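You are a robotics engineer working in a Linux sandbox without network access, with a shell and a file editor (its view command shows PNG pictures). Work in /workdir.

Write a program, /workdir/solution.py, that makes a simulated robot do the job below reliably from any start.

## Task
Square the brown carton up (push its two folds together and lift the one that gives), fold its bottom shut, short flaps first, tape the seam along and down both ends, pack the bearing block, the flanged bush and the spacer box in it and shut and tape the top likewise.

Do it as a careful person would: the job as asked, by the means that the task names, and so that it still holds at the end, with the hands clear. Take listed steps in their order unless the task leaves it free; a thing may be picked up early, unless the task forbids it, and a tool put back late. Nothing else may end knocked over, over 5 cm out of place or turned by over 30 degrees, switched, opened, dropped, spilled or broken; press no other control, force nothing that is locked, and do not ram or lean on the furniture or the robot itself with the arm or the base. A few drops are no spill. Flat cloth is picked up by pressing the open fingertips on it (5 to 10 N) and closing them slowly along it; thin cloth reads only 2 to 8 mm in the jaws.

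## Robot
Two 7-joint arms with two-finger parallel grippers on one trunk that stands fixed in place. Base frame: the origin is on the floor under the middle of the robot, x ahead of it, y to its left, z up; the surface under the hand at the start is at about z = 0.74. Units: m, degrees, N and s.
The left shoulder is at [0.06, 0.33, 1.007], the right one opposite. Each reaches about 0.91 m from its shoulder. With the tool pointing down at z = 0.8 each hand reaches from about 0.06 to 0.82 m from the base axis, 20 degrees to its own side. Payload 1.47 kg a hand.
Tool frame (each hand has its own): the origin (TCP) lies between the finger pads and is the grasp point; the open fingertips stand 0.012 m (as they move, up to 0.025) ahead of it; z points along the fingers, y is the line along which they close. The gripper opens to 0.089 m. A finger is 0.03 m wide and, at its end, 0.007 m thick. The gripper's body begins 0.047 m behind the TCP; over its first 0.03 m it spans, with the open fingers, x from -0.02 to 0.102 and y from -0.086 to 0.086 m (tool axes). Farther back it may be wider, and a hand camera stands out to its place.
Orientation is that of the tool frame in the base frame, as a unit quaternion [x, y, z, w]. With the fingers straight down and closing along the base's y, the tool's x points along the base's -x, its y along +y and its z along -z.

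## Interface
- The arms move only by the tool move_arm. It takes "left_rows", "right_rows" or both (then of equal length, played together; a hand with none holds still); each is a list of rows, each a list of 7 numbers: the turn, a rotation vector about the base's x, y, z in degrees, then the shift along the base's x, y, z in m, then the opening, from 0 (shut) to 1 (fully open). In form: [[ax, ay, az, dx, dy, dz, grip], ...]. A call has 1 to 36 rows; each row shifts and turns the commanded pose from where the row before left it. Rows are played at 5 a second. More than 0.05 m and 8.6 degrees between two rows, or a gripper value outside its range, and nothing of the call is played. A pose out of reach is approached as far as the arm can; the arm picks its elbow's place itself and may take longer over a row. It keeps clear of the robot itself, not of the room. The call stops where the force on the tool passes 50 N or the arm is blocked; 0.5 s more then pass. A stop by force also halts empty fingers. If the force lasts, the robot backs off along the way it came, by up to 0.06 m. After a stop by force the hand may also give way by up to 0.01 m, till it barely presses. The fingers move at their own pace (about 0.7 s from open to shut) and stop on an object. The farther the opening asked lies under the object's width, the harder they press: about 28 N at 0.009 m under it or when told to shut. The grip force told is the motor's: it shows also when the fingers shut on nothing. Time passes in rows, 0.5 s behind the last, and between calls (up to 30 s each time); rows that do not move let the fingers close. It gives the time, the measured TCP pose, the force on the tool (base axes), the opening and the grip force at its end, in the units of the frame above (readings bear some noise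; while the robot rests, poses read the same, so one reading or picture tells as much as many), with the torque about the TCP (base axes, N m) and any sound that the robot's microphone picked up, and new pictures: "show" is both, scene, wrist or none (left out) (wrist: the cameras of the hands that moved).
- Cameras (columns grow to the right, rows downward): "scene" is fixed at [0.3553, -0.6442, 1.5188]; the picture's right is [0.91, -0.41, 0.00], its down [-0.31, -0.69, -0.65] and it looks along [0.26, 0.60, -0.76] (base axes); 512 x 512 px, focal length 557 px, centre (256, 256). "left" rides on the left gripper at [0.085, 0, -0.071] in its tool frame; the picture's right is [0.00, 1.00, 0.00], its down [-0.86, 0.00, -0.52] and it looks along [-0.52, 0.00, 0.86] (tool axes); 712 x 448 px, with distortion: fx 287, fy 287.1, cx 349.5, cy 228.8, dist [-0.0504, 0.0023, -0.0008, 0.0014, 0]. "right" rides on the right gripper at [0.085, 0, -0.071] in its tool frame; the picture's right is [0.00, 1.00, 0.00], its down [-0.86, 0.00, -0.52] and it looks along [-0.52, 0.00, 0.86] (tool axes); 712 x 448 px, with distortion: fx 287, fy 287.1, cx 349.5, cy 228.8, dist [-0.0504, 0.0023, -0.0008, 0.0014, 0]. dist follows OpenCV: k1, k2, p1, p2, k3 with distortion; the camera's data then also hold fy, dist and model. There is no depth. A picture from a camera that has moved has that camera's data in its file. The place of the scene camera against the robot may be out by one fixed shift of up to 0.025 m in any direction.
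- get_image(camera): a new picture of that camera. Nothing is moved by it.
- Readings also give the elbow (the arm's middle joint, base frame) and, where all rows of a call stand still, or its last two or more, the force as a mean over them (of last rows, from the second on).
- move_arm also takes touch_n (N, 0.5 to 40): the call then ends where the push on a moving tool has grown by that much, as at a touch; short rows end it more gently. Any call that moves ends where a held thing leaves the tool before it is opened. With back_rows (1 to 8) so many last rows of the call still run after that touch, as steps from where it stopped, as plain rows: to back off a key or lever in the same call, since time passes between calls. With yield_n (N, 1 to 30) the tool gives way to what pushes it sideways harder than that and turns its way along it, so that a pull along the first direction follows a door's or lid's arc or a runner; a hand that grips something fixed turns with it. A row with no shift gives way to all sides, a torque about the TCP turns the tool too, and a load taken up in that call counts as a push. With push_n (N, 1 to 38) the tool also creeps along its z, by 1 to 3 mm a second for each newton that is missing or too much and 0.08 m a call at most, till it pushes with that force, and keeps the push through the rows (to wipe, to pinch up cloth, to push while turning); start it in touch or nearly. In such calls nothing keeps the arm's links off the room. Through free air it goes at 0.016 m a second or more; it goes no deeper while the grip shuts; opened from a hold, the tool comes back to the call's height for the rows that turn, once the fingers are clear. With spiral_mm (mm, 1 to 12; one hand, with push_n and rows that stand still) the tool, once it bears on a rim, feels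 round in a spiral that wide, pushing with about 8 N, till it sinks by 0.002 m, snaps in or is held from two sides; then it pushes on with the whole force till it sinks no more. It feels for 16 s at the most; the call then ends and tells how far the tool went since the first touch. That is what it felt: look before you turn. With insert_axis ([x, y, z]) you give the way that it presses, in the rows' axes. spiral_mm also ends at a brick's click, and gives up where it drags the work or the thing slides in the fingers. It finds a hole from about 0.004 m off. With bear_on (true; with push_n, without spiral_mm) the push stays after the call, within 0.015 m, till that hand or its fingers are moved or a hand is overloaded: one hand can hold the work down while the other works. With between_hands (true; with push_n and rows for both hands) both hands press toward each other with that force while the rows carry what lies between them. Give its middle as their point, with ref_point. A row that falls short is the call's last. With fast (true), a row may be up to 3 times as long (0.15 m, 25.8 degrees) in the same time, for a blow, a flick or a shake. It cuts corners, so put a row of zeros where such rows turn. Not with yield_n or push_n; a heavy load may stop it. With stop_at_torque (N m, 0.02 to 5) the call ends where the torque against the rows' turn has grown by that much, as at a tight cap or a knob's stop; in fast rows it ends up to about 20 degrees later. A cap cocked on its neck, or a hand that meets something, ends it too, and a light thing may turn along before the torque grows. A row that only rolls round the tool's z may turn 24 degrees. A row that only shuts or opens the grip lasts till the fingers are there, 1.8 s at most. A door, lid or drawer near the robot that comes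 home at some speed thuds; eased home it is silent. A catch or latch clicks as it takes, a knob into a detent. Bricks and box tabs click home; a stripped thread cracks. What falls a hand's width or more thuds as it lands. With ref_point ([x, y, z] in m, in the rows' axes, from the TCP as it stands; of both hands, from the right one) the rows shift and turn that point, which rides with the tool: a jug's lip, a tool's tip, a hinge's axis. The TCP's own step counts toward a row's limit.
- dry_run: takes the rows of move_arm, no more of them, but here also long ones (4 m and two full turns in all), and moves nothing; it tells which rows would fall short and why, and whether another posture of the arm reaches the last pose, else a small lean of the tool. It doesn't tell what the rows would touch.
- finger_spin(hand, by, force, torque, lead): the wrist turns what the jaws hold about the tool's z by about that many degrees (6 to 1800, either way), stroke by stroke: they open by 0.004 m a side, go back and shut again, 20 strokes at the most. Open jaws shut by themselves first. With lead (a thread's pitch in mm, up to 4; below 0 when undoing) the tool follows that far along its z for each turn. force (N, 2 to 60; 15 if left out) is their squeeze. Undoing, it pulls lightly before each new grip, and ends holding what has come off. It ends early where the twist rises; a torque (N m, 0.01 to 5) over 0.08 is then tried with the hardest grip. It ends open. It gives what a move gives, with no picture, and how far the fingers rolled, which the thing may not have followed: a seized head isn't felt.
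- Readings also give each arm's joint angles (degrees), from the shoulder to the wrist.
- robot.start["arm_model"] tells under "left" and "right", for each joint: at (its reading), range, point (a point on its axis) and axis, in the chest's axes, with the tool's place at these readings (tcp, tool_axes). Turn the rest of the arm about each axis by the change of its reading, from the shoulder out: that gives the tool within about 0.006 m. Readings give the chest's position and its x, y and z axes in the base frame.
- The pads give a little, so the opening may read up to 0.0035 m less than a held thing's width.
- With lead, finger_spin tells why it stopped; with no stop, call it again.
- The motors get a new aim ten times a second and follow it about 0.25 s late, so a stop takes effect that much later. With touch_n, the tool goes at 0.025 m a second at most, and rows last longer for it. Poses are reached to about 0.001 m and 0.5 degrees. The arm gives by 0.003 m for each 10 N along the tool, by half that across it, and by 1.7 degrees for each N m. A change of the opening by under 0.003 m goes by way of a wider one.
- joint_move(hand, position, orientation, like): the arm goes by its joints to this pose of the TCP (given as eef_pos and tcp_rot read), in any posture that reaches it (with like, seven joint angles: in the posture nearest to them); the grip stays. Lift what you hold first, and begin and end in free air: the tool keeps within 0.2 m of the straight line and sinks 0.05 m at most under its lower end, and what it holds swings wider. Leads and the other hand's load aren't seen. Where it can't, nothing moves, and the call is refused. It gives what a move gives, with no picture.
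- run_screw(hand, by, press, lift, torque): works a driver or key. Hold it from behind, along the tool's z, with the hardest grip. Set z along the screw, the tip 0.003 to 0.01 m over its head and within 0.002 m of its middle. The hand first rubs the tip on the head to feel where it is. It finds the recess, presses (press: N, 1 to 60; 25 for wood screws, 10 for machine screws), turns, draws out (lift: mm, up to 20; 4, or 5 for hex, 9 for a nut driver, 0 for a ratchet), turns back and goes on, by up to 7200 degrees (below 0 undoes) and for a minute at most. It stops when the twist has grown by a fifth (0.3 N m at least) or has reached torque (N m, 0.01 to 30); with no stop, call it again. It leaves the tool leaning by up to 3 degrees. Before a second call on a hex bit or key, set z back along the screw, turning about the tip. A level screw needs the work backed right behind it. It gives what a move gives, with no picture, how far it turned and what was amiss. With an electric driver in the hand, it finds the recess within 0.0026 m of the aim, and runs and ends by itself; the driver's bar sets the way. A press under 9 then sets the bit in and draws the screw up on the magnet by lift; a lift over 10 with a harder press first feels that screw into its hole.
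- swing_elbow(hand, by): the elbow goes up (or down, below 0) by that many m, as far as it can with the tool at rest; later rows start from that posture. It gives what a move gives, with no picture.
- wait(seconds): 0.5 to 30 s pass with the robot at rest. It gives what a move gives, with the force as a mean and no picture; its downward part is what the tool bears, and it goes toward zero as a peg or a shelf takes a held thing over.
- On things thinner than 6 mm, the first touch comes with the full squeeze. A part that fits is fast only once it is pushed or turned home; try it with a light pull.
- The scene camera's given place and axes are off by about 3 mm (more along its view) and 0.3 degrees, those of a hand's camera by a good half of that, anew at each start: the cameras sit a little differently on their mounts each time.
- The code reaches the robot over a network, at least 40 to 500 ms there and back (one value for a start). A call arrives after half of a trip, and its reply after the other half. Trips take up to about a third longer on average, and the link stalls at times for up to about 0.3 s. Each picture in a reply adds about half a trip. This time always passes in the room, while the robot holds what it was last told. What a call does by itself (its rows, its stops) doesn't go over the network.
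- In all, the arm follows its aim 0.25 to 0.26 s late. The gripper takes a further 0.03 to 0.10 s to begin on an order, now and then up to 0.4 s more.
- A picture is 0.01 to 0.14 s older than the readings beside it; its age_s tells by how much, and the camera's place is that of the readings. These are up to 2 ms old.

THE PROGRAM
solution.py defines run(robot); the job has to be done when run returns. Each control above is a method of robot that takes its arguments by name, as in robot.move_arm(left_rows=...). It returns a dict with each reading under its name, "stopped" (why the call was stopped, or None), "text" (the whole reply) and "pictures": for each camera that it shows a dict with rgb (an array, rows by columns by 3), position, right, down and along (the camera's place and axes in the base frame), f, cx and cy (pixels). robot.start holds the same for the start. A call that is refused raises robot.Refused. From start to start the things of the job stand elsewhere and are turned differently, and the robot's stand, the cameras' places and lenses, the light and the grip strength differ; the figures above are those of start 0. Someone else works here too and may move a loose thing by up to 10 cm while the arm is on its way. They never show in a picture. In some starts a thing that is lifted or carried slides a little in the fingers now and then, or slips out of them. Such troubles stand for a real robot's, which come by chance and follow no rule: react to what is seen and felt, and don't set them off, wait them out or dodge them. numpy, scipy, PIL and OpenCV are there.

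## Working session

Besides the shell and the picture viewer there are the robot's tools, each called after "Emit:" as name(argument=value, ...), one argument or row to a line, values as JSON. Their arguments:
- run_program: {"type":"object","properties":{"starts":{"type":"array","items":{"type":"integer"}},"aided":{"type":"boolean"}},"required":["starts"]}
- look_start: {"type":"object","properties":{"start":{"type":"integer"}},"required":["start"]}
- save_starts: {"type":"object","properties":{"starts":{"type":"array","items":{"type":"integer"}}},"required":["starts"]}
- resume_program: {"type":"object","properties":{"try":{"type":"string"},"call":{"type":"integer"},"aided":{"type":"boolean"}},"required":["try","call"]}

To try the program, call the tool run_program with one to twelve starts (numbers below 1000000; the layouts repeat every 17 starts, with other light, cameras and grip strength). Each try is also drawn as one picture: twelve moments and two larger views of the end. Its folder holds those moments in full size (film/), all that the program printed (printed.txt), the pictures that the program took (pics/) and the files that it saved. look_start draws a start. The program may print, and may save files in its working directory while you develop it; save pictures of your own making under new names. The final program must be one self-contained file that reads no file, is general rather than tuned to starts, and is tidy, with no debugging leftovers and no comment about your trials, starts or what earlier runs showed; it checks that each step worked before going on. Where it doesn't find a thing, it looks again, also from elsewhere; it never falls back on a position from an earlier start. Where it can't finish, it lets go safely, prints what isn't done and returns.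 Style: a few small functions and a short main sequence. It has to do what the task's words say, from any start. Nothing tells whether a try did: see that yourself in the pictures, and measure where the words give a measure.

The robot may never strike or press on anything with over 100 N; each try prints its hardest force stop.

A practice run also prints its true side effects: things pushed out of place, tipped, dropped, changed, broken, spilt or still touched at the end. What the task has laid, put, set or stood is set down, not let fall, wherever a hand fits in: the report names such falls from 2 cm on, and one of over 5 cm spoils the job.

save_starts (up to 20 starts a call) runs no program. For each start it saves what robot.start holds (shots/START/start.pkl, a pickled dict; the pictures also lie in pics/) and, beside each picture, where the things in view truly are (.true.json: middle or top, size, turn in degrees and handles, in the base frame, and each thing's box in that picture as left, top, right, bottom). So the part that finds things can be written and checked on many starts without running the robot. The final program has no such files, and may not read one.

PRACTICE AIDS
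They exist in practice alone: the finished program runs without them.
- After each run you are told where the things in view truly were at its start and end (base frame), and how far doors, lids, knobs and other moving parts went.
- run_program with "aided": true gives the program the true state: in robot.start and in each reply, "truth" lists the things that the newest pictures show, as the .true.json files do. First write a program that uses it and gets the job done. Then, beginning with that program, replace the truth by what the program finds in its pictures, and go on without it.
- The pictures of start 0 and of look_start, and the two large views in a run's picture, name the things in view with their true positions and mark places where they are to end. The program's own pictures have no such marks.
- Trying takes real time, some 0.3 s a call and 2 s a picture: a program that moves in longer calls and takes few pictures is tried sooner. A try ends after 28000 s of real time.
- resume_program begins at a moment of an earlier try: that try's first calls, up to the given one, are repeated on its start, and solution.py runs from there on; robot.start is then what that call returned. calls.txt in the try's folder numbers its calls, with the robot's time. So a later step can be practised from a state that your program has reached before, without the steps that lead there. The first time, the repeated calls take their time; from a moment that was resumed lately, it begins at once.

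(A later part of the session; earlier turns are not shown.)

```bash
cd /workdir; cp solution.py dev/final_d.py; rm -rf dev/src_d; cp -r src dev/src_d; sed -n 420,1047p solution.py | head -c 29000
```

```text
# A way in which a thing can lie: its model, how far that can be turned,
# and the thing's width for fingers that close along y and along x.
Lie = namedtuple("Lie", "model twist widths")

# The gun's frame has its origin on top of the roll's hub and its x axis along the handle.
GUN, HUB = "tape gun", shift(z=0.053)
HANDLE = shift(-0.124, -0.027, -0.024)
ROLL = [(0.0135, 0.004), (0.0375, -0.001), (0.0545, -0.001)]
PLATE = box(0.052, 0.031, 0, -0.052, shift(-0.025, -0.015))[4:]
GUN_FLAT = Lie(Model(box(0.064, 0.01, -0.006, 0.014, HANDLE), ROLL, HUB), 66, (0.022, 1))
GUN_REVERSED = Lie(Model(box(0.064, 0.01, -0.006, 0.014, HANDLE), ROLL[1:2], turn(180) @ HUB), 114, (0.022, 1))
GUN_PLATE_UP = Lie(Model(box(0.064, 0.01, 0.006, -0.014, HANDLE) + PLATE, [(0.0375, -0.049), (0.0545, -0.049)],
                         shift(0.009, 0, 0.028) @ turn(180, X) @ inv(HANDLE), (20, 160)), 180, (0.022, 1))

BUSH = [(0.0165, 0.03), (0.0115, 0.03), (0.023, 0.005)]
BUSH_UPRIGHT = Lie(Model((), BUSH), 0, (0.033, 0.033))
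BUSH_ON_SIDE = Lie(Model((), BUSH, shift(0, 0.015, 0.023) @ turn(104, X)), 180, (0.03, 1))


def standing_gun(height, pitch, roll):
    frame = shift(z=height) @ turn(-pitch, Y) @ turn(roll, X) @ inv(HANDLE)
    rims = [(0.0545, -0.001), (0.0545, -0.049)]
    return Lie(Model(box(0.064, 0.011, -0.015, 0.015, HANDLE), rims, frame, (roll - 90, roll + 90)), 180, (0.033, 1))


def brick(width, height):
    return Lie(Model(box(0.035, width / 2, 0, height)), 90, (width, 0.07))


GUN_ON_EDGE, GUN_ON_BACK = standing_gun(0.018, 6.4, 90), standing_gun(0.034, 21.6, -90)

# Each thing's colour, with the height and the area at which it shows, and the ways in which the thing can lie.
THINGS = {GUN: ("red", 0.05, 0.004, [GUN_FLAT, GUN_REVERSED, GUN_ON_EDGE, GUN_ON_BACK, GUN_PLATE_UP]),
          "flanged bush": ("brass", 0.015, 0.0012, [BUSH_UPRIGHT, BUSH_ON_SIDE]),
          "bearing block": ("blue", 0.02, 0.003, [brick(0.04, 0.026), brick(0.026, 0.04)]),
          "spacer box": ("white", 0.025, 0.003, [brick(0.045, 0.03), brick(0.03, 0.045)])}


def find(views, name):
    """A thing's place and the way it lies: the best fit at any patch of its colour."""
    colour, height, area, lies = THINGS[name]
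    best, found = 0.35, None
    for view in views:
        for outline in view.outlines(colour, height, area / 3, area * 2.5):
            (x, y), _ = cv2.minEnclosingCircle(outline)
            for lie in lies if 0.28 < x < 0.95 and -0.85 < y < 0.75 else ():
                score, place = lie.model.fit([view], shift(x, y, TABLE), 0.017, lie.twist, 0.004)
                if score > best:
                    best, found = score, (place, lie)
    return found


def gun_in_hand(view, expected):
    """Where the gun is, if it has slid or swung between the fingers."""
    score, place = Model((), ROLL, turn(-90, X)).fit([view], expected @ turn(90, X), 0.025, 15, 0.002)
    need(score > 0.15, "the tape gun does not sit in the hand as it should")
    return place @ turn(-90, X)


# ---------------------------------------------------------------- the work place

# Each part's place along the carton's seam, the side of the hand's camera there
# and the lean of the tool, which keeps the gripper off the end walls.
PARTS = {"flanged bush": (0.0, -1, 13), "bearing block": (-0.058, 1, -20), "spacer box": (0.058, -1, -20)}


class Job:
    """The arms, the work place, and where and how each thing was last seen."""

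    def __init__(self, robot):
        self.arms, self.seen, self.lie = Arms(robot), {}, {}
        self.work = self.carton = self.shape = self.gun_home = None

    def spot(self, views, name):
        found = find(views, name)
        if found:
            self.seen[name], self.lie[name] = found
        return bool(found)


def overview(side, x=0.5, y=0.25):
    return watching([x, side * y - 0.05, 1.2], [x + 0.06, side * y - 0.05, TABLE])


def locate(job, hand, name):
    """Looks for a thing from where the hand is, then from one high place after the other, last in the carton."""
    views = job.arms.look(hand)
    for place in (0.5, 0.3), (0.6, 0.45), (0.42, 0.5), (0.6, 0.2), (0.52, 0.1):
        if job.spot(views[-1:], name):
            return
        job.arms.go(hand, overview(SIDE[hand], *place), grip=1)
        views += job.arms.look(hand)
    inside = [view.into(job.carton) for view in views[1:] if job.shape == OPEN]
    need(job.spot(views[-1:], name) or job.spot(inside, name), f"the {name} is not to be seen")


def survey(job):
    """Finds the things and chooses a work place clear of the table's edge, the leaflet and the gun."""
    for hand, side in SIDE.items():
        job.arms.reposture(hand, overview(side))
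    views = job.arms.look(*SIDE)
    for name in THINGS:
        if not job.spot(views, name):
            locate(job, "left" if name in PARTS else "right", name)
    edge, foot = find_room(views)
    job.work = shift(min(foot - 0.19, max(0.56, edge + 0.125)), max(0.0, job.seen[GUN][1, 3] + 0.39), TABLE)


def see_carton(job, shape, expected):
    """Brings both hands up beside the work place and finds the carton, which must have this shape."""
    middle = job.work[:3, 3]
    for again, (x, y, z) in enumerate([(0, 0.27, 0.45), (0.05, 0.33, 0.49)]):
        rest = {hand: [watching(middle + [x, y * side, z], middle + [-0.04, 0, 0.08])] for hand, side in SIDE.items()}
        job.arms.move(rest, grip=1)
        for hand in SIDE:
            job.arms.reposture(hand, *rest[hand])
        found = find_carton(job.arms.look(*SIDE), shape, expected, again or shape == FLAT)
        if found is not None:
            job.carton, job.shape = found, shape
            return
    raise Trouble("the carton does not look as it should")


def check_placed(job, shape, place):
    see_carton(job, shape, place)
    need(close(job.carton, place, 0.03, 7), "the carton did not follow the hand")


def pick(job, hand, name, grasp):
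    """Grips a thing where a last look from just above finds it; grasp() gives the tool pose and the width."""
    arms, top = job.arms, job.arms.goal[hand][2, 3]
    for _ in range(6):
        hover = above(grasp()[0], 0.11)
        high = above(hover, max(0, top - hover[2, 3]) / 2)
        arms.go(hand, high, hover, grip=1)
        locate(job, hand, name)
        tool, width = grasp()
        if apart(hover, above(tool, 0.11)) < 0.025 and arms.take(hand, tool, width):
            return tool
        arms.go(hand, high)
    raise Trouble(f"the {name} could not be gripped")


def on_part(place, lean):
    """The tool pose that grips a part low down, leaning along its length."""
    return place @ shift(z=0.019 + 0.012 * abs(sin(lean))) @ aim([sin(lean), 0, -cos(lean)], X) @ shift(z=-0.014)


def part_grasp(job, name, leans, quarters):
    """The easiest tool pose that grips a part, and the part's width there."""
    for spare, lean in product((0.03, 0.005), leans):
        grips = [(on_part(job.seen[name] @ turn(90 * k), lean), job.lie[name].widths[k % 2]) for k in quarters]
        grips = [(tool, width) for tool, width in grips
                 if width < JAWS and in_reach(tool, spare) and in_reach(above(tool, 0.11), spare)]
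        if grips:
            return min(grips, key=lambda grip: (grip[1], abs(wrist(grip[0])[3] + 15)))
    raise Trouble(f"the {name} is out of reach")


def handy(job, name, place):
    """Whether a part that lies there is out of the carton's way and can be gripped for packing."""
    x, y, _ = step(job.work, place)[3:]
    lifted = [above(on_part(place @ turn(yaw), PARTS[name][2]), 0.16) for yaw in (0, 180)]
    return x < 0.1 and y > 0.32 and any(map(in_reach, lifted))


def park(job, name):
    """Sets a part down on a free spot to the left of the work place."""
    tool = pick(job, "left", name, lambda: part_grasp(job, name, (0, 15, 30, 45, 60), range(4)))
    place = job.seen[name]
    held = inv(place) @ tool

    def cost(spot):
        crowding = sum(max(0, 0.11 - apart(spot, job.seen[other])) for other in PARTS if other != name)
        fit = handy(job, name, shift(0.015) @ spot) and in_reach(above(spot @ held, 0.11))
        return apart(spot, place) + abs(step(spot, place)[2]) / 1000 + 20 * crowding + 10 * (not fit)

    spot = min((job.work @ shift(x, y) @ turn(heading(place) + yaw) for x in np.linspace(-0.06, 0.08, 8)
                for y in (0.36, 0.42, 0.48) for yaw in range(-90, 91, 30)), key=cost)
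    job.arms.go("left", above(tool, 0.04), above(spot @ held, 0.04))
    job.arms.set_down("left", spot @ held)
    job.seen[name] = spot
    job.arms.go("left", above(spot @ held, 0.11))


def make_room(job):
    for name in sorted(PARTS, key=lambda name: -job.seen[name][1, 3]):
        if not handy(job, name, job.seen[name]):
            park(job, name)


# ---------------------------------------------------------------- erecting and turning the carton

def drag_flat(job):
    """Slides the flat carton to the work place under the open fingers."""
    see_carton(job, FLAT, job.work)
    arms, flat = job.arms, job.carton
    press = shift(0, -0.085, 0.0205) @ aim(-UP, X)
    arms.go("right", above(flat @ press, 0.1), above(flat @ press, 0.012))
    arms.go("right", flat @ press, speed=0.03)
    arms.go("right", *[between(flat, job.work, share) @ press for share in np.linspace(0, 1, 12)], speed=0.06)
    arms.go("right", above(job.work @ press, 0.05))
    check_placed(job, FLAT, job.work)


def at_fold(side, y, z, lean):
    return fingertips(y, z, side * lean, -side, 0.6)


def squaring(side, angle):
    """The left hand bars the lower fold; the right one leads the other along its arc."""
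    if side < 0:
        lean = np.interp(angle, [10, 90], [16, 0])
        return at_fold(side, 0.002 - LENGTH - 0.148 * cos(angle), BOARD + 0.148 * sin(angle), lean)
    lean = np.interp(angle, [20, 50, 110], [6, 18, 66])
    z = 0.03 * sin(lean) + np.interp(angle, [20, 40, 110], [-0.001, 0.001, 0.004])
    return at_fold(side, LENGTH + (BOARD * (1 - cos(angle)) - max(0, z - 0.007) * cos(angle)) / sin(angle), z, lean)


def locking(angle, off=0.0):
    """The left fingertips on the short bottom flap of the lying carton."""
    radius = np.interp(angle, [0, 90], [0.062, 0.047])
    return (shift(-SHORT_WALL, LENGTH, 0.08) @ turn(angle) @ shift(-radius, BOARD + off + 0.005)
            @ turn(np.interp(angle, [0, 90], [5, 25]) - angle) @ aim([0, -sin(66), -cos(66)], -Y) @ shift(z=-0.0245))


def square_up(job):
    """Pushes the folds together, lifts the upper one and folds a short flap in to brace the carton."""
    arms, work, flat = job.arms, job.work, job.carton

    def beside(side, gap, height=0.0):
        y, z, lean = (LENGTH, 0.0015, 6) if side > 0 else (-0.245, 0.0075, 16)
        return at_fold(side, y + side * gap, z + height, lean)

    arms.both(lambda side, height: flat @ beside(side, 0.015, height), [0.1, 0.01], grip=0.6)
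    arms.both(lambda side, gap: flat @ beside(side, gap), [0.015, 0], speed=0.03)
    arms.both(lambda side, share: between(flat, work, share) @ beside(side, 0), np.linspace(0, 1, 10), speed=0.05)
    pushing = [work @ at_fold(-1, y, z, 16) for y, z in ((-0.24, 0.014), (-0.235, 0.018), (-0.23, 0.02))]
    arms.go("right", *pushing, speed=0.015)
    arms.go("right", work @ squaring(-1, 15), speed=0.05)
    arms.both(lambda side, angle: work @ squaring(side, angle), [*range(15, 109, 3), *range(105, 89, -3)])
    arms.go("right", work @ shift(0, -0.003, -0.006) @ squaring(-1, 90), speed=0.03, settle=True)
    need(arms.force("right")[2] > 6, "the carton did not rise")
    arms.go("left", shift(0, 0.03, 0.03) @ arms.goal["left"], work @ locking(0, 0.02), grip=0)
    arms.go("left", *[work @ locking(angle) for angle in range(0, 101, 4)], speed=0.05)
    arms.go("left", *[work @ locking(angle, 0.005) for angle in range(80, 0, -15)], work @ locking(0, 0.06))
    arms.go("right", shift(0, -0.01, 0.02) @ arms.goal["right"], speed=0.03)
    see_carton(job, LYING, work @ shift(0, -0.004, WIDTH + BOARD))


def carry(job, yaw, roll, shape, height):
    """Clamps the carton between the hands, rolls it about their line and stands it on the work place.

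    With yaw 0 the hands are on its short walls, with 90 on its long ones; height is that of its middle at the end.
    """
    arms, start, end = job.arms, job.carton @ turn(-yaw), above(job.work, height)

    def clamp(side, share, gap, lift=0.0, start=start):
        return (above(between(start, end, share), lift) @ turn(roll * (share - 0.5), Y)
                @ fingertips(side * ((WIDTH if yaw else LENGTH) + gap), 0, side * 55, -side, 0.25))

    for hand, side in SIDE.items():
        arms.reposture(hand, clamp(side, 0, 0.13, 0.3, job.work), ELBOW_OUT)
    arms.both(lambda side, lift: clamp(side, 0, 0.07, lift), [0.11], grip=0.25)
    need(not arms.both(lambda side, gap: clamp(side, 0, gap), [0.02], touch_n=10), "something is in the way")
    arms.both(lambda side, gap: clamp(side, 0, gap), [-0.0015], speed=0.03, settle=True)
    need((arms.force("left") - arms.force("right")) @ start[:3, 1] > 6, "the hands did not get hold of the carton")
    arms.both(lambda side, share: clamp(side, share, -0.0015, 0.025 + 0.035 * sin(2 * roll * share)),
              np.linspace(0, 1, 19), speed=0.1)
    arms.both(lambda side, gap: clamp(side, 1, gap), [-0.0015, -0.0015, 0.012], speed=0.03)
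    arms.both(lambda side, lift: clamp(side, 1, 0.04 + lift / 2, lift), [0, 0.1])
    see_carton(job, shape, end @ turn(yaw))


def swivel(job, for_taping, aside=0.0):
    """Slides the standing carton round by a long flap, till its seam runs across or nearly ahead."""
    arms, start = job.arms, job.carton
    yaw = np.interp(job.work[0, 3], [0.48, 0.56], [58, 68]) if for_taping else 0
    end = job.work @ shift(0, -aside, start[2, 3] - TABLE) @ turn(yaw)
    pinch = shift(-WIDTH - BOARD / 2, 0, LONG_WALL + 0.065) @ aim(-UP, -Y)
    arms.go("right", above(start @ pinch, 0.06), grip=0.4)
    need(not arms.go("right", start @ pinch, touch_n=8), "something is in the way")
    arms.go("right", grip=0)
    arms.go("right", *[between(start, end, share) @ pinch for share in np.linspace(0, 1, 18)])
    arms.go("right", grip=0.3)
    arms.go("right", above(end @ pinch, 0.07))
    check_placed(job, job.shape, end)


# ---------------------------------------------------------------- folding the flaps

def folding(angle, lean=25, lift=None):
    """Shut fingertips on the free edge of a flap that is folded in by angle, from its hinge."""
    slope = max(angle, 90 - lean)
    lift = np.interp(angle, [30, 60], [-0.004, 0]) if lift is None else lift
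    return fingertips(BOARD * cos(angle) - FLAP * sin(angle) + 0.015 * sin(slope),
                      BOARD * sin(angle) + FLAP * cos(angle) - 0.015 * cos(slope) + lift, lean, 1, 0)


def crease(arms, hand, flap, end, start=0, away=0.1):
    """Folds a flap in from the angle start to the angle end and lets it spring back."""
    if not start:
        arms.go(hand, flap @ folding(0, lift=0.05), flap @ folding(0, lift=0.008), grip=0)
    arms.go(hand, *[flap @ folding(angle) for angle in range(start, 91, 6)], speed=0.06, settle=True)
    need(arms.force(hand)[2] > 1, "a flap was not under the fingers")
    arms.go(hand, *[flap @ folding(angle) for angle in np.linspace(90, end, 5)], speed=0.06)
    arms.go(hand, *[flap @ folding(angle, lift=0) for angle in range(end, 35, -15)], flap @ folding(10, lift=0.05),
            flap @ shift(y=away) @ folding(0, lift=0.07))


def fold_short_flaps(job):
    for hand, yaw in ("left", 0), ("right", 180):
        crease(job.arms, hand, hinge(job.carton, yaw), 118)
    see_carton(job, HALF_SHUT, job.carton)


def fold_long_flaps(job):
    """The open left hand holds both short flaps down till the first long flap lies over them."""
    arms, carton = job.arms, job.carton
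    first = hinge(carton, 90)

    def straddle(z, x=0.025):
        return carton @ shift(x, 0, z + 0.0126) @ aim(-UP, X)

    def leaning(angle):
        return first @ folding(angle, np.interp(angle, [0, 50, 80, 90], [30, 50, 50, 25]))

    arms.go("right", first @ folding(0, 30, 0.05), first @ folding(0, 30, 0.008), grip=0)
    arms.go("left", straddle(0.17), straddle(0.135), grip=1)
    need(not arms.go("left", straddle(0.0465), touch_n=15), "something is in the way")
    arms.go("right", *map(leaning, range(0, 81, 5)), speed=0.05)
    arms.go("left", straddle(0.16), straddle(0.18, 0.125))
    arms.go("right", *map(leaning, range(82, 91, 2)))
    crease(arms, "right", first, 95, start=90)
    crease(arms, "left", hinge(carton, 270), 95, away=0.02)
    see_carton(job, FOLDED, carton)


# ---------------------------------------------------------------- taping

GUN_GRIP = shift(-0.092, -0.027, -0.022) @ aim([1, 0, -1], X)
ROLLER = shift(0.103, -0.0585, -0.024)
CORNER = 0.02


def on_seam(way):
    """The roller's middle, the carton's normal and the gun's tilt, this far along the tape's way."""
    slope = np.sign(way) * np.interp(abs(way), [LENGTH, LENGTH + CORNER], [0, 90])
    normal = np.array([0, sin(slope), cos(slope)])
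    edge = [0, np.clip(way, -LENGTH, LENGTH), LONG_WALL - max(0, abs(way) - LENGTH - CORNER)]
    return edge + 0.0155 * normal, normal, np.interp(way, [0, LENGTH], [0, 52])


class Roller:
    """Runs the held gun's roller over the carton with an even push."""

    def __init__(self, arms, carton):
        self.arms, self.carton, self.grip = arms, carton, inv(ROLLER) @ GUN_GRIP
        self.way, self.offset, self.weight = -0.172, np.zeros(3), None
        self.ready = self.tool([0, -0.13, 0.085], 0)

    def tool(self, middle, tilt):
        return self.carton @ pose(middle) @ aim(-X, [0, -sin(tilt), -cos(tilt)]) @ self.grip

    def begin(self):
        """Lowers the gun beside the end wall, weighs it and sees how it sits in the fingers."""
        self.arms.reposture("right", self.ready, CAMERA_UNDER)
        self.arms.go("right", self.tool([0, -0.125, 0], 0), settle=True)
        self.weight = self.arms.force("right")
        gun = gun_in_hand(*self.arms.look("right"), self.arms.at("right") @ inv(GUN_GRIP))
        self.grip = inv(gun @ ROLLER) @ self.arms.at("right")

    @staticmethod
    def push(way):
        return np.interp(way, [-0.127, -0.115, -0.1, -0.09, 0, 0.09, 0.1, 0.115, 0.127],
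                         [5.4, 2.5, 2, 8, 8.5, 6.8, 2.5, 2.5, 5.6])

    def pressing(self, way, tilt=None):
        """The tool pose that gives the wanted push, seeing that the arm and the grip yield."""
        middle, normal, usual = on_seam(way)
        tilt = usual if tilt is None else tilt
        force = self.push(way) * normal - np.cross(normal, X)
        lever = middle - (inv(self.carton) @ self.tool(middle, tilt))[:3, 3]
        return self.tool(middle + self.offset - 0.00075 * force - 0.036 * np.cross(np.cross(lever, force), lever), tilt)

    def roll(self, *stations):
        """Rolls on from station to station, setting the push right at each. Tells how often the tape ripped off."""
        ripped = self.arms.heard.count("rip")
        for way in stations:
            _, normal, tilt = on_seam(way)
            give = 0.00075 + 0.0014 * (normal @ [0, cos(tilt), -sin(tilt)]) ** 2
            for _ in range(8):
                ways = np.linspace(self.way, way, int((way - self.way) / 0.004) + 1)
                self.arms.go("right", *map(self.pressing, ways), speed=0.04, settle=True)
                self.way = way
                excess = (self.arms.force("right") - self.weight) @ self.carton[:3, :3] @ normal - self.push(way)
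                self.offset += 0.8 * give * excess * normal
                if abs(excess) < 0.2 * self.push(way) - 0.4:
                    break
            else:
                raise Trouble("the roller does not bear on the carton")
        return self.arms.heard.count("rip") - ripped

    def cut(self):
        """Tips the blade into the tape and takes the gun away."""
        snapped = self.arms.heard.count("snap")
        for tilt in range(44, 29, -4):
            self.arms.go("right", self.pressing(self.way, tilt), speed=0.04)
            if self.arms.heard.count("snap") > snapped:
                break
        self.arms.go("right", self.tool([0, 0.135, 0], tilt), self.tool([0, 0.14, 0.1], tilt), speed=0.08)
        return self.arms.heard.count("snap") > snapped


def lay_flat(job, tool):
    """Tips the held gun from its edge or its back onto its plate and lets go."""
    arms, side = job.arms, 1 if job.lie[GUN] is GUN_ON_EDGE else -1
    edge = job.seen[GUN] @ shift(y=0.029 * side)
    arms.go("right", *[edge @ turn(-angle * side, X) @ inv(edge) @ tool for angle in range(10, 41, 10)], speed=0.02)
    del arms.loads["right"]
    arms.go("right", grip=0.6)
    arms.go("right", arms.goal["right"] @ shift(0, 0.015 * side, -0.05), speed=0.02)


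def move_gun(job, tool, place):
    end = place @ inv(job.seen[GUN]) @ tool
    job.arms.go("right", above(tool, 0.22), above(end, 0.22), speed=0.12)
    job.arms.set_down("right", end)


def turn_round(job, tool):
    move_gun(job, tool, job.gun_home @ turn(180))


def turn_over(job, tool):
    """Takes the gun to a clear spot, lets it hang from its handle's end, spins it and lays it down on its plate."""
    arms, spot = job.arms, shift(job.work[0, 3] - 0.06, job.gun_home[1, 3] - 0.09, TABLE) @ turn(25)

    def held(ahead, height, spin, lean):
        return on_part(spot @ shift(ahead, 0, height) @ turn(spin), lean)

    move_gun(job, tool, spot)
    need(arms.take("right", held(-0.005, 0, 0, 20), GUN_PLATE_UP.widths[0]), "the tape gun could not be gripped")
    arms.go("right", grip=0.2)
    arms.go("right", held(0.04, 0.13, 0, 20), held(0.12, 0.26, 0, 20), speed=0.08)
    arms.go("right", grip=0)
    arms.go("right", held(0.12, 0.26, 180, -30), held(0, 0.15, 180, -30), speed=0.08)
    arms.set_down("right", held(0, 0, 180, -20))


# For each way in which the gun can lie: how it can be gripped, and what sets it right.
GUN_GRIPS = {GUN_FLAT: ([HUB @ GUN_GRIP], None),
             GUN_ON_EDGE: ([on_part(shift(0.01), 30)], lay_flat),
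             GUN_ON_BACK: ([on_part(shift(0.01, 0, 0.017), 15)], lay_flat),
             GUN_REVERSED: ([on_part(turn(180) @ shift(-0.095, -0.027), 0)], turn_round),
             GUN_PLATE_UP: ([on_part(shift(0.034), lean) for lean in (0, 40)], turn_over)}


def gun_grasp(job):
    """The easiest tool pose that grips the gun's handle, and the handle's width there."""
    tools = [job.seen[GUN] @ grip for grip in GUN_GRIPS[job.lie[GUN]][0]]
    return min(tools, key=lambda tool: stretch("right", tool)), job.lie[GUN].widths[0]


def take_gun(job):
    """Grips the gun by its handle and lifts it."""
    tool = pick(job, "right", GUN, lambda: gun_grasp(job))
    _, set_right = GUN_GRIPS[job.lie[GUN]]
    if job.gun_home is None:
        job.gun_home = job.seen[GUN]
    if set_right:
        set_right(job, tool)
        raise Trouble("the tape gun did not lie ready to hand")
    job.arms.loads["right"] = job.gun_home @ HUB @ GUN_GRIP
    job.arms.go("right", above(tool, 0.22), speed=0.12)


def bear_down(arms, tool, push):
    """Lowers the left hand from this pose till it pushes down with about that force."""
    for give in np.geomspace(0.0005, 0.0002, 6):
        arms.go("left", tool, speed=0.04, settle=True)
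        missing = push - arms.force("left")[2]
        if abs(missing) < 2.5:
            return
        tool = above(tool, -np.clip(give * missing, -0.004, 0.004))
    raise Trouble("the flaps do not lie where they should")


def tape(job):
    """The left hand holds the long flaps shut, first ahead of the gun and then beside it."""
    arms, carton, roller = job.arms, job.carton, Roller(job.arms, job.carton)

    def ahead(height, grip, x=0.0):
        return carton @ shift(x) @ fingertips(0.08, LID + height, 30, 1, grip)

    def beside(height, x=0.063):
        return carton @ shift(y=-0.02) @ turn(-90) @ fingertips(x, LID + height, 35, 1, 1)

    arms.reposture("right", roller.ready, CAMERA_UNDER)
    arms.go("left", ahead(0.12, 1), ahead(0.06, 1), grip=1)
    arms.go("left", ahead(0, 1), speed=0.06)
    arms.go("left", ahead(-0.006, 0.5), speed=0.03, grip=0.5)
    bear_down(arms, ahead(-0.011, 0.5), 17)
    take_gun(job)
    arms.go("right", roller.ready)
    need(np.allclose(arms.reply["right_joint angles"], CAMERA_UNDER, atol=70), "the wrist has wound up")
    roller.begin()
    up, along = roller.roll(-0.172, -0.155, -0.138, -0.127), roller.roll(-0.09, -0.07, -0.045, -0.02, 0)
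    arms.go("left", ahead(0.02, 0.5), speed=0.04)
    arms.go("left", ahead(0.03, 1, 0.1), beside(0.03, 0.1), beside(0.01), grip=1)
    bear_down(arms, beside(-0.011), 16)
    onward, down = roller.roll(0, 0.025, 0.05, 0.07, 0.09), roller.roll(0.13, 0.15, 0.172)
    need(roller.cut() and up and along and onward and down, "the tape did not run off the roll all the way")
    arms.go("left", beside(0.08))
    job.shape = TAPED


def put_gun_back(job):
    if "right" not in job.arms.loads:
        take_gun(job)
    home = job.arms.loads["right"]
    job.arms.go("right", above(home, 0.3))
    job.arms.set_down("right", home)
    job.arms.go("right", above(home, 0.11))
    locate(job, "right", GUN)
    need(job.lie[GUN] is GUN_FLAT and close(job.seen[GUN], job.gun_home, 0.025, 15), "the tape gun is out of place")
    see_carton(job, TAPED, job.carton)
    job.gun_home = None


# ---------------------------------------------------------------- packing

def in_carton(job, name):
    x, y, _ = placed(inv(job.carton), job.seen[name][:3, 3])
    return abs(x) < WIDTH and abs(y) < LENGTH


def pack(job, name):
    """Sets a part down in its slot. To fetch one that has strayed, the carton is first slid aside."""
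    arms, (along, camera, lean) = job.arms, PARTS[name]

    def grasp():
        need(handy(job, name, job.seen[name]), f"the {name} has strayed")
        return part_grasp(job, name, [lean], (0, 2))

    if not in_carton(job, name):
        if not handy(job, name, job.seen[name]):
            swivel(job, False, aside=0.12)
            park(job, name)
            swivel(job, False)
        tool = pick(job, "left", name, grasp)
        slot = job.carton @ shift(0, along, 0.006 - LID) @ turn(90 * camera)
        inside = on_part(slot, lean)
        turned = pose(tool[:3, 3], inside[:3, :3])
        arms.go("left", above(tool, 0.04), above(turned, 0.06), above(turned, 0.21), above(inside, 0.21), speed=0.15)
        need(not arms.go("left", above(inside, 0.04), touch_n=8), "something is in the way")
        arms.set_down("left", inside, 0.04)
        job.seen[name] = slot
        arms.go("left", above(inside, 0.2))
        job.spot(arms.look("left"), name)
    see_carton(job, OPEN, job.carton)
    need(in_carton(job, name), f"the {name} is not in the carton")


# ---------------------------------------------------------------- the job

STEPS = [("find the things", survey),
         ("make room", make_room),
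         ("bring the carton to the work place", drag_flat),
         ("square it up", square_up),
         ("stand it bottom up", carry, 0, 90, BRACED, LONG_WALL + FLAP),
         ("fold the short bottom flaps", fold_short_flaps),
         ("turn it for taping", swivel, True),
         ("fold the long bottom flaps", fold_long_flaps),
         ("tape the bottom", tape),
         ("put the gun back", put_gun_back),
         ("set it straight", carry, 90, 0, TAPED, LONG_WALL + FLAP),
         ("tip it on its end", carry, 90, 90, ON_END, LENGTH + BOARD),
         ("stand it on its bottom", carry, 90, 90, OPEN, LID),
         ("turn it for packing", swivel, False),
         *[(f"pack the {name}", pack, name) for name in PARTS],
         ("fold the short top flaps", fold_short_flaps),
         ("turn it for taping again", swivel, True),
         ("fold the long top flaps", fold_long_flaps),
         ("tape the top", tape),
         ("put the gun back again", put_gun_back)]


def let_go(arms):
    """Puts back what the hands carry and lifts them clear."""
    for hand in "right", "left":
        with suppress(Trouble, arms.robot.Refused):
            arms.go(hand, grip=0 if hand in arms.loads else max(0.3, arms.grip[hand]))
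            arms.go(hand, above(arms.goal[hand], np.clip(1.1 - arms.goal[hand][2, 3], 0.05, 0.22)), speed=0.1)
            if hand in arms.loads:
                home = arms.loads[hand]
                arms.go(hand, above(home, 0.3))
                arms.reposture(hand, arms.goal[hand])
                arms.set_down(hand, home, 0.06)
                arms.go(hand, above(home, 0.2))


def attempt(job, do, *arguments):
    """Tries a step up to eight times, looking at the carton anew each time. Gives the trouble that remains."""
    for again in range(8):
        try:
            if again and job.shape:
                see_carton(job, job.shape, job.carton)
            do(job, *arguments)
            return None
        except (Trouble, job.arms.robot.Refused) as error:
            trouble = error
            print(f"Letting go: 
```

Emit:
run_program(
  starts=[224,225,226,227,228,229,230,231,232,233,234,235],
)

```text
start 224: the program ran to its end; ended at 914 s after 446 calls; force stops 0; side effects: none; picture: runs/067_start224/film.png
truly, at the start (base frame, m): brown carton middle [0.641, -0.12, 0.742], turned -125.0 degrees; bearing block middle [0.702, 0.086, 0.753], turned 69.0 degrees; brown carton inside top [0.604, -0.095, 0.818], turned -125.0 degrees; flanged bush middle [0.546, 0.191, 0.755], turned 48.0 degrees; spacer box middle [0.595, 0.103, 0.755], turned -146.0 degrees; brown carton back bottom flap middle [0.482, -0.192, 0.751], turned to 0.0 degrees (shut 90.0, open 0.0); brown carton right bottom flap middle [0.471, -0.215, 0.744], turned to -0.0 degrees (shut 90.0, open 0.0); brown carton back wall middle [0.555, -0.243, 0.751], turned to 178.0 degrees (shut 90.0, open 0.0); brown carton front bottom flap middle [0.568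, -0.069, 0.742], turned to 0.0 degrees (shut 90.0, open 0.0); brown carton left bottom flap middle [0.586, -0.051, 0.748], turned to 0.0 degrees (shut 90.0, open 0.0); brown carton back top flap middle [0.627, -0.294, 0.751], turned to 0.0 degrees (shut 90.0, open 0.0); brown carton left wall middle [0.655, -0.1, 0.748], turned to 2.0 degrees (shut 90.0, open 0.0); brown carton front top flap middle [0.714, -0.172, 0.742], turned to 0.0 degrees (shut 90.0, open 0.0); brown carton left top flap middle [0.725, -0.149, 0.748], turned to 0.0 degrees (shut 90.0, open 0.0)
truly, at the end (base frame, m): brown carton middle [0.532, -0.079, 0.792], turned 158.0 degrees; brown carton front top flap middle [0.547, -0.044, 0.843], turned to 90.3 degrees (shut 90.0, open 0.0); brown carton back top flap middle [0.575, 0.028, 0.843], turned to 90.3 degrees (shut 90.0, open 0.0); brown carton right top flap middle [0.502, 0.017, 0.839], turned to 89.9 degrees (shut 90.0, open 0.0); brown carton left top flap middle [0.619, -0.032, 0.839], turned to 89.9 degrees (shut 90.0, open 0.0); brown carton back wall middle [0.589, 0.064, 0.792], turned to 90.7 degrees (shut 90.0, open 0.0); brown carton right wall middle [0.467, 0.031, 0.792], turned to 89.3 degrees (shut 90.0, open 0.0); brown carton left wall middle [0.655, -0.046, 0.792], turned to 89.3 degrees (shut 90.0, open 0.0)
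truly, parts that move: brown carton back bottom flap turns from 90 (shut) to 0 (open) degrees: 0 at the start, -1.5 to 90.3 on the way, 90 at the end; brown carton right bottom flap turns from 90 (shut) to 0 (open) degrees: -0 at the start, -0 to 112 on the way, 89.7 at the end; brown carton back wall turns from 90 (shut) to 0 (open) degrees: 178 at the start, 69.5 to 178 on the way, 90.7 at the end; brown carton front bottom flap turns from 90 (shut) to 0 (open) degrees: 0 at the start, -1.5 to 90.3 on the way, 90 at the end; brown carton left bottom flap turns from 90 (shut) to 0 (open) degrees: 0 at the start, 0 to 116.8 on the way, 89.7 at the end; brown carton back top flap turns from 90 (shut) to 0 (open) degrees: 0 at the start, -0.6 to 90.3 on the way, 90.3 at the end; brown carton left wall turns from 90 (shut) to 0 (open) degrees: 2 at the start, 2 to 110.5 on the way, 89.3 at the end; brown carton front top flap turns from 90 (shut) to 0 (open) degrees: 0 at the start, -0.7 to 90.3 on the way, 90.3 at the end
The carton is packed, shut and taped.

start 225: the program ran to its end; ended at 993 s after 451 calls; force stops 0; side effects: none; picture: runs/067_start225/film.png
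truly, at the start (base frame, m): brown carton middle [0.528, -0.012, 0.742], turned -100.0 degrees; bearing block middle [0.496, 0.187, 0.753], turned 91.0 degrees; brown carton inside top [0.484, -0.004, 0.818], turned -100.0 degrees; flanged bush middle [0.418, 0.225, 0.755], turned -29.0 degrees; spacer box middle [0.661, 0.092, 0.755], turned -24.0 degrees; brown carton back bottom flap middle [0.413, -0.143, 0.751], turned to 0.0 degrees (shut 90.0, open 0.0); brown carton back wall middle [0.501, -0.16, 0.751], turned to 178.0 degrees (shut 90.0, open 0.0); brown carton right bottom flap middle [0.413, -0.169, 0.744], turned to -0.0 degrees (shut 90.0, open 0.0); brown carton right wall middle [0.496, -0.184, 0.744], turned to 2.0 degrees (shut 90.0, open 0.0); brown carton front bottom flap middle [0.441, 0.004, 0.742], turned to 0.0 degrees (shut 90.0, open 0.0); brown carton left bottom flap middle [0.449, 0.028, 0.748], turned to 0.0 degrees (shut 90.0, open 0.0); brown carton left wall middle [0.532, 0.013, 0.748], turned to 2.0 degrees (shut 90.0, open 0.0); brown carton back top flap middle [0.588, -0.176, 0.751], turned to 0.0 degrees (shut 90.0, open 0.0); brown carton right top flap middle [0.58, -0.2, 0.744], turned to -0.0 degrees (shut 90.0, open 0.0); brown carton front top flap middle [0.615, -0.028, 0.742], turned to 0.0 degrees (shut 90.0, open 0.0); brown carton left top flap middle [0.616, -0.003, 0.748], turned to 0.0 degrees (shut 90.0, open 0.0)
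truly, at the end (base frame, m): brown carton middle [0.528, -0.077, 0.792], turned 157.0 degrees; brown carton front top flap middle [0.543, -0.042, 0.843], turned to 90.2 degrees (shut 90.0, open 0.0); brown carton back top flap middle [0.571, 0.031, 0.843], turned to 90.2 degrees (shut 90.0, open 0.0); brown carton right top flap middle [0.498, 0.02, 0.839], turned to 89.9 degrees (shut 90.0, open 0.0); brown carton left top flap middle [0.615, -0.03, 0.839], turned to 89.9 degrees (shut 90.0, open 0.0); brown carton back wall middle [0.585, 0.066, 0.792], turned to 91.0 degrees (shut 90.0, open 0.0); brown carton right wall middle [0.463, 0.034, 0.792], turned to 89.0 degrees (shut 90.0, open 0.0); brown carton left wall middle [0.651, -0.045, 0.792], turned to 89.0 degrees (shut 90.0, open 0.0)
truly, parts that move: brown carton back bottom flap turns from 90 (shut) to 0 (open) degrees: 0 at the start, -1.5 to 90.3 on the way, 90 at the end; brown carton back wall turns from 90 (shut) to 0 (open) degrees: 178 at the start, 68.7 to 178 on the way, 91 at the end; brown carton right bottom flap turns from 90 (shut) to 0 (open) degrees: -0 at the start, -0 to 115.5 on the way, 89.7 at the end; brown carton right wall turns from 90 (shut) to 0 (open) degrees: 2 at the start, 2 to 111.3 on the way, 89 at the end; brown carton front bottom flap turns from 90 (shut) to 0 (open) degrees: 0 at the start, -1.5 to 90.3 on the way, 90 at the end; brown carton left bottom flap turns from 90 (shut) to 0 (open) degrees: 0 at the start, 0 to 114.6 on the way, 89.7 at the end; brown carton left wall turns from 90 (shut) to 0 (open) degrees: 2 at the start, 2 to 111.3 on the way, 89 at the end; brown carton back top flap turns from 90 (shut) to 0 (open) degrees: 0 at the start, -0.4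 to 90.3 on the way, 90.2 at the end
The carton is packed, shut and taped.

start 226: the program ran to its end; ended at 1031 s after 505 calls; force stops 0; side effects: none; picture: runs/067_start226/film.png
truly, at the start (base frame, m): brown carton middle [0.63, 0.005, 0.742], turned -90.0 degrees; bearing block middle [0.682, 0.145, 0.753], turned 7.0 degrees; brown carton inside top [0.585, 0.005, 0.818], turned -90.0 degrees; flanged bush middle [0.753, 0.316, 0.755], turned 25.0 degrees; spacer box middle [0.827, 0.238, 0.755], turned -4.0 degrees; brown carton back bottom flap middle [0.541, -0.145, 0.751], turned to 0.0 degrees (shut 90.0, open 0.0); brown carton back wall middle [0.63, -0.145, 0.751], turned to 178.0 degrees (shut 90.0, open 0.0); brown carton front bottom flap middle [0.541, 0.005, 0.742], turned to 0.0 degrees (shut 90.0, open 0.0); brown carton left bottom flap middle [0.545, 0.03, 0.748], turned to 0.0 degrees (shut 90.0, open 0.0); brown carton left wall middle [0.63, 0.03, 0.748], turned to 2.0 degrees (shut 90.0, open 0.0); brown carton back top flap middle [0.719, -0.145, 0.751], turned to 0.0 degrees (shut 90.0, open 0.0); brown carton front top flap middle [0.719, 0.005, 0.742], turned to 0.0 degrees (shut 90.0, open 0.0); brown carton left top flap middle [0.715, 0.03, 0.748], turned to 0.0 degrees (shut 90.0, open 0.0); red tape gun middle [0.634, -0.406, 0.769], turned 10.0 degrees
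truly, at the end (base frame, m): brown carton middle [0.537, -0.078, 0.792], turned 158.0 degrees; brown carton front top flap middle [0.551, -0.043, 0.843], turned to 90.2 degrees (shut 90.0, open 0.0); brown carton back top flap middle [0.578, 0.03, 0.843], turned to 90.2 degrees (shut 90.0, open 0.0); brown carton right top flap middle [0.506, 0.018, 0.839], turned to 89.9 degrees (shut 90.0, open 0.0); brown carton left top flap middle [0.623, -0.031, 0.839], turned to 89.9 degrees (shut 90.0, open 0.0); brown carton back wall middle [0.592, 0.065, 0.792], turned to 91.1 degrees (shut 90.0, open 0.0); brown carton right wall middle [0.47, 0.032, 0.792], turned to 88.9 degrees (shut 90.0, open 0.0); brown carton left wall middle [0.659, -0.045, 0.792], turned to 88.9 degrees (shut 90.0, open 0.0); red tape gun middle [0.632, -0.404, 0.769], turned 10.0 degrees
truly, parts that move: brown carton back bottom flap turns from 90 (shut) to 0 (open) degrees: 0 at the start, -1.5 to 90.3 on the way, 90 at the end; brown carton back wall turns from 90 (shut) to 0 (open) degrees: 178 at the start, 68.5 to 178 on the way, 91.1 at the end; brown carton front bottom flap turns from 90 (shut) to 0 (open) degrees: 0 at the start, -1.5 to 90.3 on the way, 90 at the end; brown carton left bottom flap turns from 90 (shut) to 0 (open) degrees: 0 at the start, 0 to 118.5 on the way, 89.7 at the end; brown carton left wall turns from 90 (shut) to 0 (open) degrees: 2 at the start, 2 to 111.5 on the way, 88.9 at the end; brown carton back top flap turns from 90 (shut) to 0 (open) degrees: 0 at the start, -2 to 90.3 on the way, 90.2 at the end; brown carton front top flap turns from 90 (shut) to 0 (open) degrees: 0 at the start, -0.7 to 90.3 on the way, 90.2 at the end; brown carton left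 top flap turns from 90 (shut) to 0 (open) degrees: 0 at the start, 0 to 112.3 on the way, 89.9 at the end
Letting go: a thing slipped out of the fingers.
Letting go: a thing slipped out of the fingers.
Letting go: the tape gun did not lie ready to hand.
The carton is packed, shut and taped.

start 227: the program ran to its end; ended at 921 s after 437 calls; force stops 0; side effects: none; picture: runs/067_start227/film.png
truly, at the start (base frame, m): brown carton middle [0.68, -0.145, 0.742], turned -90.0 degrees; bearing block middle [0.558, 0.09, 0.753], turned -71.0 degrees; brown carton inside top [0.635, -0.145, 0.818], turned -90.0 degrees; flanged bush middle [0.609, -0.012, 0.755], turned 144.0 degrees; spacer box middle [0.74, 0.147, 0.755], turned -127.0 degrees; brown carton back bottom flap middle [0.591, -0.295, 0.751], turned to 0.0 degrees (shut 90.0, open 0.0); brown carton right bottom flap middle [0.595, -0.32, 0.744], turned to -0.0 degrees (shut 90.0, open 0.0); brown carton back wall middle [0.68, -0.295, 0.751], turned to 178.0 degrees (shut 90.0, open 0.0); brown carton front bottom flap middle [0.591, -0.145, 0.742], turned to 0.0 degrees (shut 90.0, open 0.0); brown carton right wall middle [0.68, -0.32, 0.744], turned to 2.0 degrees (shut 90.0, open 0.0); brown carton left bottom flap middle [0.595, -0.12, 0.748], turned to 0.0 degrees (shut 90.0, open 0.0); brown carton left wall middle [0.68, -0.12, 0.748], turned to 2.0 degrees (shut 90.0, open 0.0); brown carton back top flap middle [0.769, -0.295, 0.751], turned to 0.0 degrees (shut 90.0, open 0.0); brown carton right top flap middle [0.765, -0.32, 0.744], turned to -0.0 degrees (shut 90.0, open 0.0); red tape gun middle [0.684, -0.556, 0.769], turned 10.0 degrees; brown carton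 front top flap middle [0.769, -0.145, 0.742], turned to 0.0 degrees (shut 90.0, open 0.0)
truly, at the end (base frame, m): brown carton middle [0.569, -0.075, 0.792], turned 157.0 degrees; brown carton front top flap middle [0.584, -0.04, 0.843], turned to 90.2 degrees (shut 90.0, open 0.0); brown carton back top flap middle [0.611, 0.032, 0.843], turned to 90.2 degrees (shut 90.0, open 0.0); brown carton right top flap middle [0.539, 0.021, 0.839], turned to 89.9 degrees (shut 90.0, open 0.0); brown carton left top flap middle [0.656, -0.029, 0.839], turned to 89.9 degrees (shut 90.0, open 0.0); brown carton back wall middle [0.626, 0.068, 0.792], turned to 91.0 degrees (shut 90.0, open 0.0); brown carton right wall middle [0.503, 0.035, 0.792], turned to 89.0 degrees (shut 90.0, open 0.0); brown carton left wall middle [0.691, -0.043, 0.792], turned to 89.0 degrees (shut 90.0, open 0.0)
truly, parts that move: brown carton back bottom flap turns from 90 (shut) to 0 (open) degrees: 0 at the start, -1.5 to 90.3 on the way, 90 at the end; brown carton right bottom flap turns from 90 (shut) to 0 (open) degrees: -0 at the start, -0 to 113.4 on the way, 89.7 at the end; brown carton back wall turns from 90 (shut) to 0 (open) degrees: 178 at the start, 69.2 to 178 on the way, 91 at the end; brown carton front bottom flap turns from 90 (shut) to 0 (open) degrees: 0 at the start, -1.5 to 90.3 on the way, 90 at the end; brown carton right wall turns from 90 (shut) to 0 (open) degrees: 2 at the start, 2 to 110.8 on the way, 89 at the end; brown carton left bottom flap turns from 90 (shut) to 0 (open) degrees: 0 at the start, 0 to 116.8 on the way, 89.7 at the end; brown carton left wall turns from 90 (shut) to 0 (open) degrees: 2 at the start, 2 to 110.8 on the way, 89 at the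 end; brown carton back top flap turns from 90 (shut) to 0 (open) degrees: 0 at the start, -0.5 to 90.3 on the way, 90.2 at the end
The carton is packed, shut and taped.

start 228: the program ran to its end; ended at 1289 s after 570 calls; force stops 0; side effects: none; picture: runs/067_start228/film.png
truly, at the start (base frame, m): brown carton middle [0.629, -0.011, 0.742], turned -94.0 degrees; bearing block middle [0.446, 0.115, 0.753], turned 150.0 degrees; brown carton inside top [0.585, -0.008, 0.818], turned -94.0 degrees; flanged bush middle [0.68, 0.238, 0.755], turned 152.0 degrees; spacer box middle [0.455, 0.238, 0.755], turned 177.0 degrees; brown carton back bottom flap middle [0.53, -0.154, 0.751], turned to 0.0 degrees (shut 90.0, open 0.0); brown carton right bottom flap middle [0.533, -0.18, 0.744], turned to -0.0 degrees (shut 90.0, open 0.0); brown carton back wall middle [0.619, -0.16, 0.751], turned to 178.0 degrees (shut 90.0, open 0.0); brown carton right wall middle [0.617, -0.186, 0.744], turned to 2.0 degrees (shut 90.0, open 0.0); brown carton front bottom flap middle [0.541, -0.005, 0.742], turned to 0.0 degrees (shut 90.0, open 0.0); brown carton left bottom flap middle [0.546, 0.02, 0.748], turned to 0.0 degrees (shut 90.0, open 0.0); red tape gun middle [0.552, -0.378, 0.769], turned 31.0 degrees; brown carton left wall middle [0.631, 0.014, 0.748], turned to 2.0 degrees (shut 90.0, open 0.0); brown carton back top flap middle [0.708, -0.167, 0.751], turned to 0.0 degrees (shut 90.0, open 0.0); brown carton right top flap middle [0.702, -0.191, 0.744], turned to -0.0 degrees (shut 90.0, open 0.0); brown carton front top flap middle [0.718, -0.017, 0.742], turned to 0.0 degrees (shut 90.0, open 0.0)
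truly, at the end (base frame, m): brown carton middle [0.536, -0.037, 0.792], turned 158.0 degrees; brown carton front top flap middle [0.55, -0.001, 0.843], turned to 90.2 degrees (shut 90.0, open 0.0); brown carton back top flap middle [0.577, 0.071, 0.843], turned to 90.2 degrees (shut 90.0, open 0.0); brown carton right top flap middle [0.505, 0.06, 0.839], turned to 89.9 degrees (shut 90.0, open 0.0); brown carton left top flap middle [0.622, 0.01, 0.839], turned to 89.9 degrees (shut 90.0, open 0.0); brown carton back wall middle [0.592, 0.107, 0.792], turned to 91.1 degrees (shut 90.0, open 0.0); brown carton right wall middle [0.47, 0.074, 0.792], turned to 88.9 degrees (shut 90.0, open 0.0); brown carton left wall middle [0.658, -0.004, 0.792], turned to 88.9 degrees (shut 90.0, open 0.0); red tape gun middle [0.564, -0.376, 0.769], turned 34.0 degrees
truly, parts that move: brown carton back bottom flap turns from 90 (shut) to 0 (open) degrees: 0 at the start, -1.5 to 90.3 on the way, 90 at the end; brown carton right bottom flap turns from 90 (shut) to 0 (open) degrees: -0 at the start, -0 to 112 on the way, 89.7 at the end; brown carton back wall turns from 90 (shut) to 0 (open) degrees: 178 at the start, 69.1 to 178 on the way, 91.1 at the end; brown carton right wall turns from 90 (shut) to 0 (open) degrees: 2 at the start, 2 to 110.9 on the way, 88.9 at the end; brown carton front bottom flap turns from 90 (shut) to 0 (open) degrees: 0 at the start, -1.5 to 90.3 on the way, 90 at the end; brown carton left bottom flap turns from 90 (shut) to 0 (open) degrees: 0 at the start, 0 to 117.7 on the way, 89.7 at the end; brown carton left wall turns from 90 (shut) to 0 (open) degrees: 2 at the start, 2 to 110.9 on the way, 88.9 at the end; brown carton back top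 flap turns from 90 (shut) to 0 (open) degrees: 0 at the start, -0.4 to 90.3 on the way, 90.2 at the end
Letting go: the flanged bush has strayed.
Letting go: a thing slipped out of the fingers.
Letting go: the tape gun did not lie ready to hand.
The carton is packed, shut and taped.

start 229: the program ran to its end; ended at 1023 s after 435 calls; force stops 0; side effects: none; picture: runs/067_start229/film.png
truly, at the start (base frame, m): brown carton middle [0.657, -0.172, 0.742], turned -101.0 degrees; bearing block middle [0.648, 0.031, 0.753], turned 131.0 degrees; brown carton inside top [0.613, -0.164, 0.818], turned -101.0 degrees; flanged bush middle [0.532, 0.018, 0.755], turned -95.0 degrees; spacer box middle [0.601, 0.158, 0.755], turned -90.0 degrees; brown carton back wall middle [0.627, -0.319, 0.751], turned to 178.0 degrees (shut 90.0, open 0.0); brown carton back bottom flap middle [0.54, -0.302, 0.751], turned to 0.0 degrees (shut 90.0, open 0.0); brown carton right bottom flap middle [0.539, -0.327, 0.744], turned to -0.0 degrees (shut 90.0, open 0.0); brown carton right wall middle [0.623, -0.344, 0.744], turned to 2.0 degrees (shut 90.0, open 0.0); brown carton back top flap middle [0.715, -0.337, 0.751], turned to 0.0 degrees (shut 90.0, open 0.0); brown carton right top flap middle [0.706, -0.361, 0.744], turned to -0.0 degrees (shut 90.0, open 0.0); brown carton front bottom flap middle [0.57, -0.155, 0.742], turned to 0.0 degrees (shut 90.0, open 0.0); brown carton left bottom flap middle [0.578, -0.131, 0.748], turned to 0.0 degrees (shut 90.0, open 0.0); brown carton left wall middle [0.662, -0.148, 0.748], turned to 2.0 degrees (shut 90.0, open 0.0); brown carton front top flap middle [0.744, -0.19, 0.742], turned to 0.0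 degrees (shut 90.0, open 0.0); brown carton left top flap middle [0.745, -0.164, 0.748], turned to 0.0 degrees (shut 90.0, open 0.0)
truly, at the end (base frame, m): brown carton middle [0.533, -0.075, 0.792], turned 157.0 degrees; brown carton front top flap middle [0.548, -0.04, 0.843], turned to 90.2 degrees (shut 90.0, open 0.0); brown carton back top flap middle [0.576, 0.033, 0.843], turned to 90.2 degrees (shut 90.0, open 0.0); brown carton right top flap middle [0.504, 0.022, 0.839], turned to 89.9 degrees (shut 90.0, open 0.0); brown carton left top flap middle [0.621, -0.029, 0.839], turned to 89.9 degrees (shut 90.0, open 0.0); brown carton back wall middle [0.591, 0.068, 0.792], turned to 91.0 degrees (shut 90.0, open 0.0); brown carton right wall middle [0.468, 0.036, 0.792], turned to 89.0 degrees (shut 90.0, open 0.0); brown carton left wall middle [0.656, -0.043, 0.792], turned to 89.0 degrees (shut 90.0, open 0.0)
truly, parts that move: brown carton back wall turns from 90 (shut) to 0 (open) degrees: 178 at the start, 67.9 to 178 on the way, 91 at the end; brown carton back bottom flap turns from 90 (shut) to 0 (open) degrees: 0 at the start, -0.8 to 90.3 on the way, 90 at the end; brown carton right bottom flap turns from 90 (shut) to 0 (open) degrees: -0 at the start, -0 to 111.1 on the way, 89.7 at the end; brown carton right wall turns from 90 (shut) to 0 (open) degrees: 2 at the start, 2 to 112.1 on the way, 89 at the end; brown carton back top flap turns from 90 (shut) to 0 (open) degrees: 0 at the start, -0.7 to 90.3 on the way, 90.2 at the end; brown carton right top flap turns from 90 (shut) to 0 (open) degrees: -0 at the start, -0.1 to 114.2 on the way, 89.9 at the end; brown carton front bottom flap turns from 90 (shut) to 0 (open) degrees: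 0 at the start, -1.5 to 90.3 on the way, 90 at the end; brown carton left bottom flap turns from 90 (shut) to 0 (open) degrees: 0 at the start, 0 to 116.7 on the way, 89.7 at the end
The carton is packed, shut and taped.

start 230: the program ran to its end; ended at 974 s after 432 calls; force stops 0; side effects: none; picture: runs/067_start230/film.png
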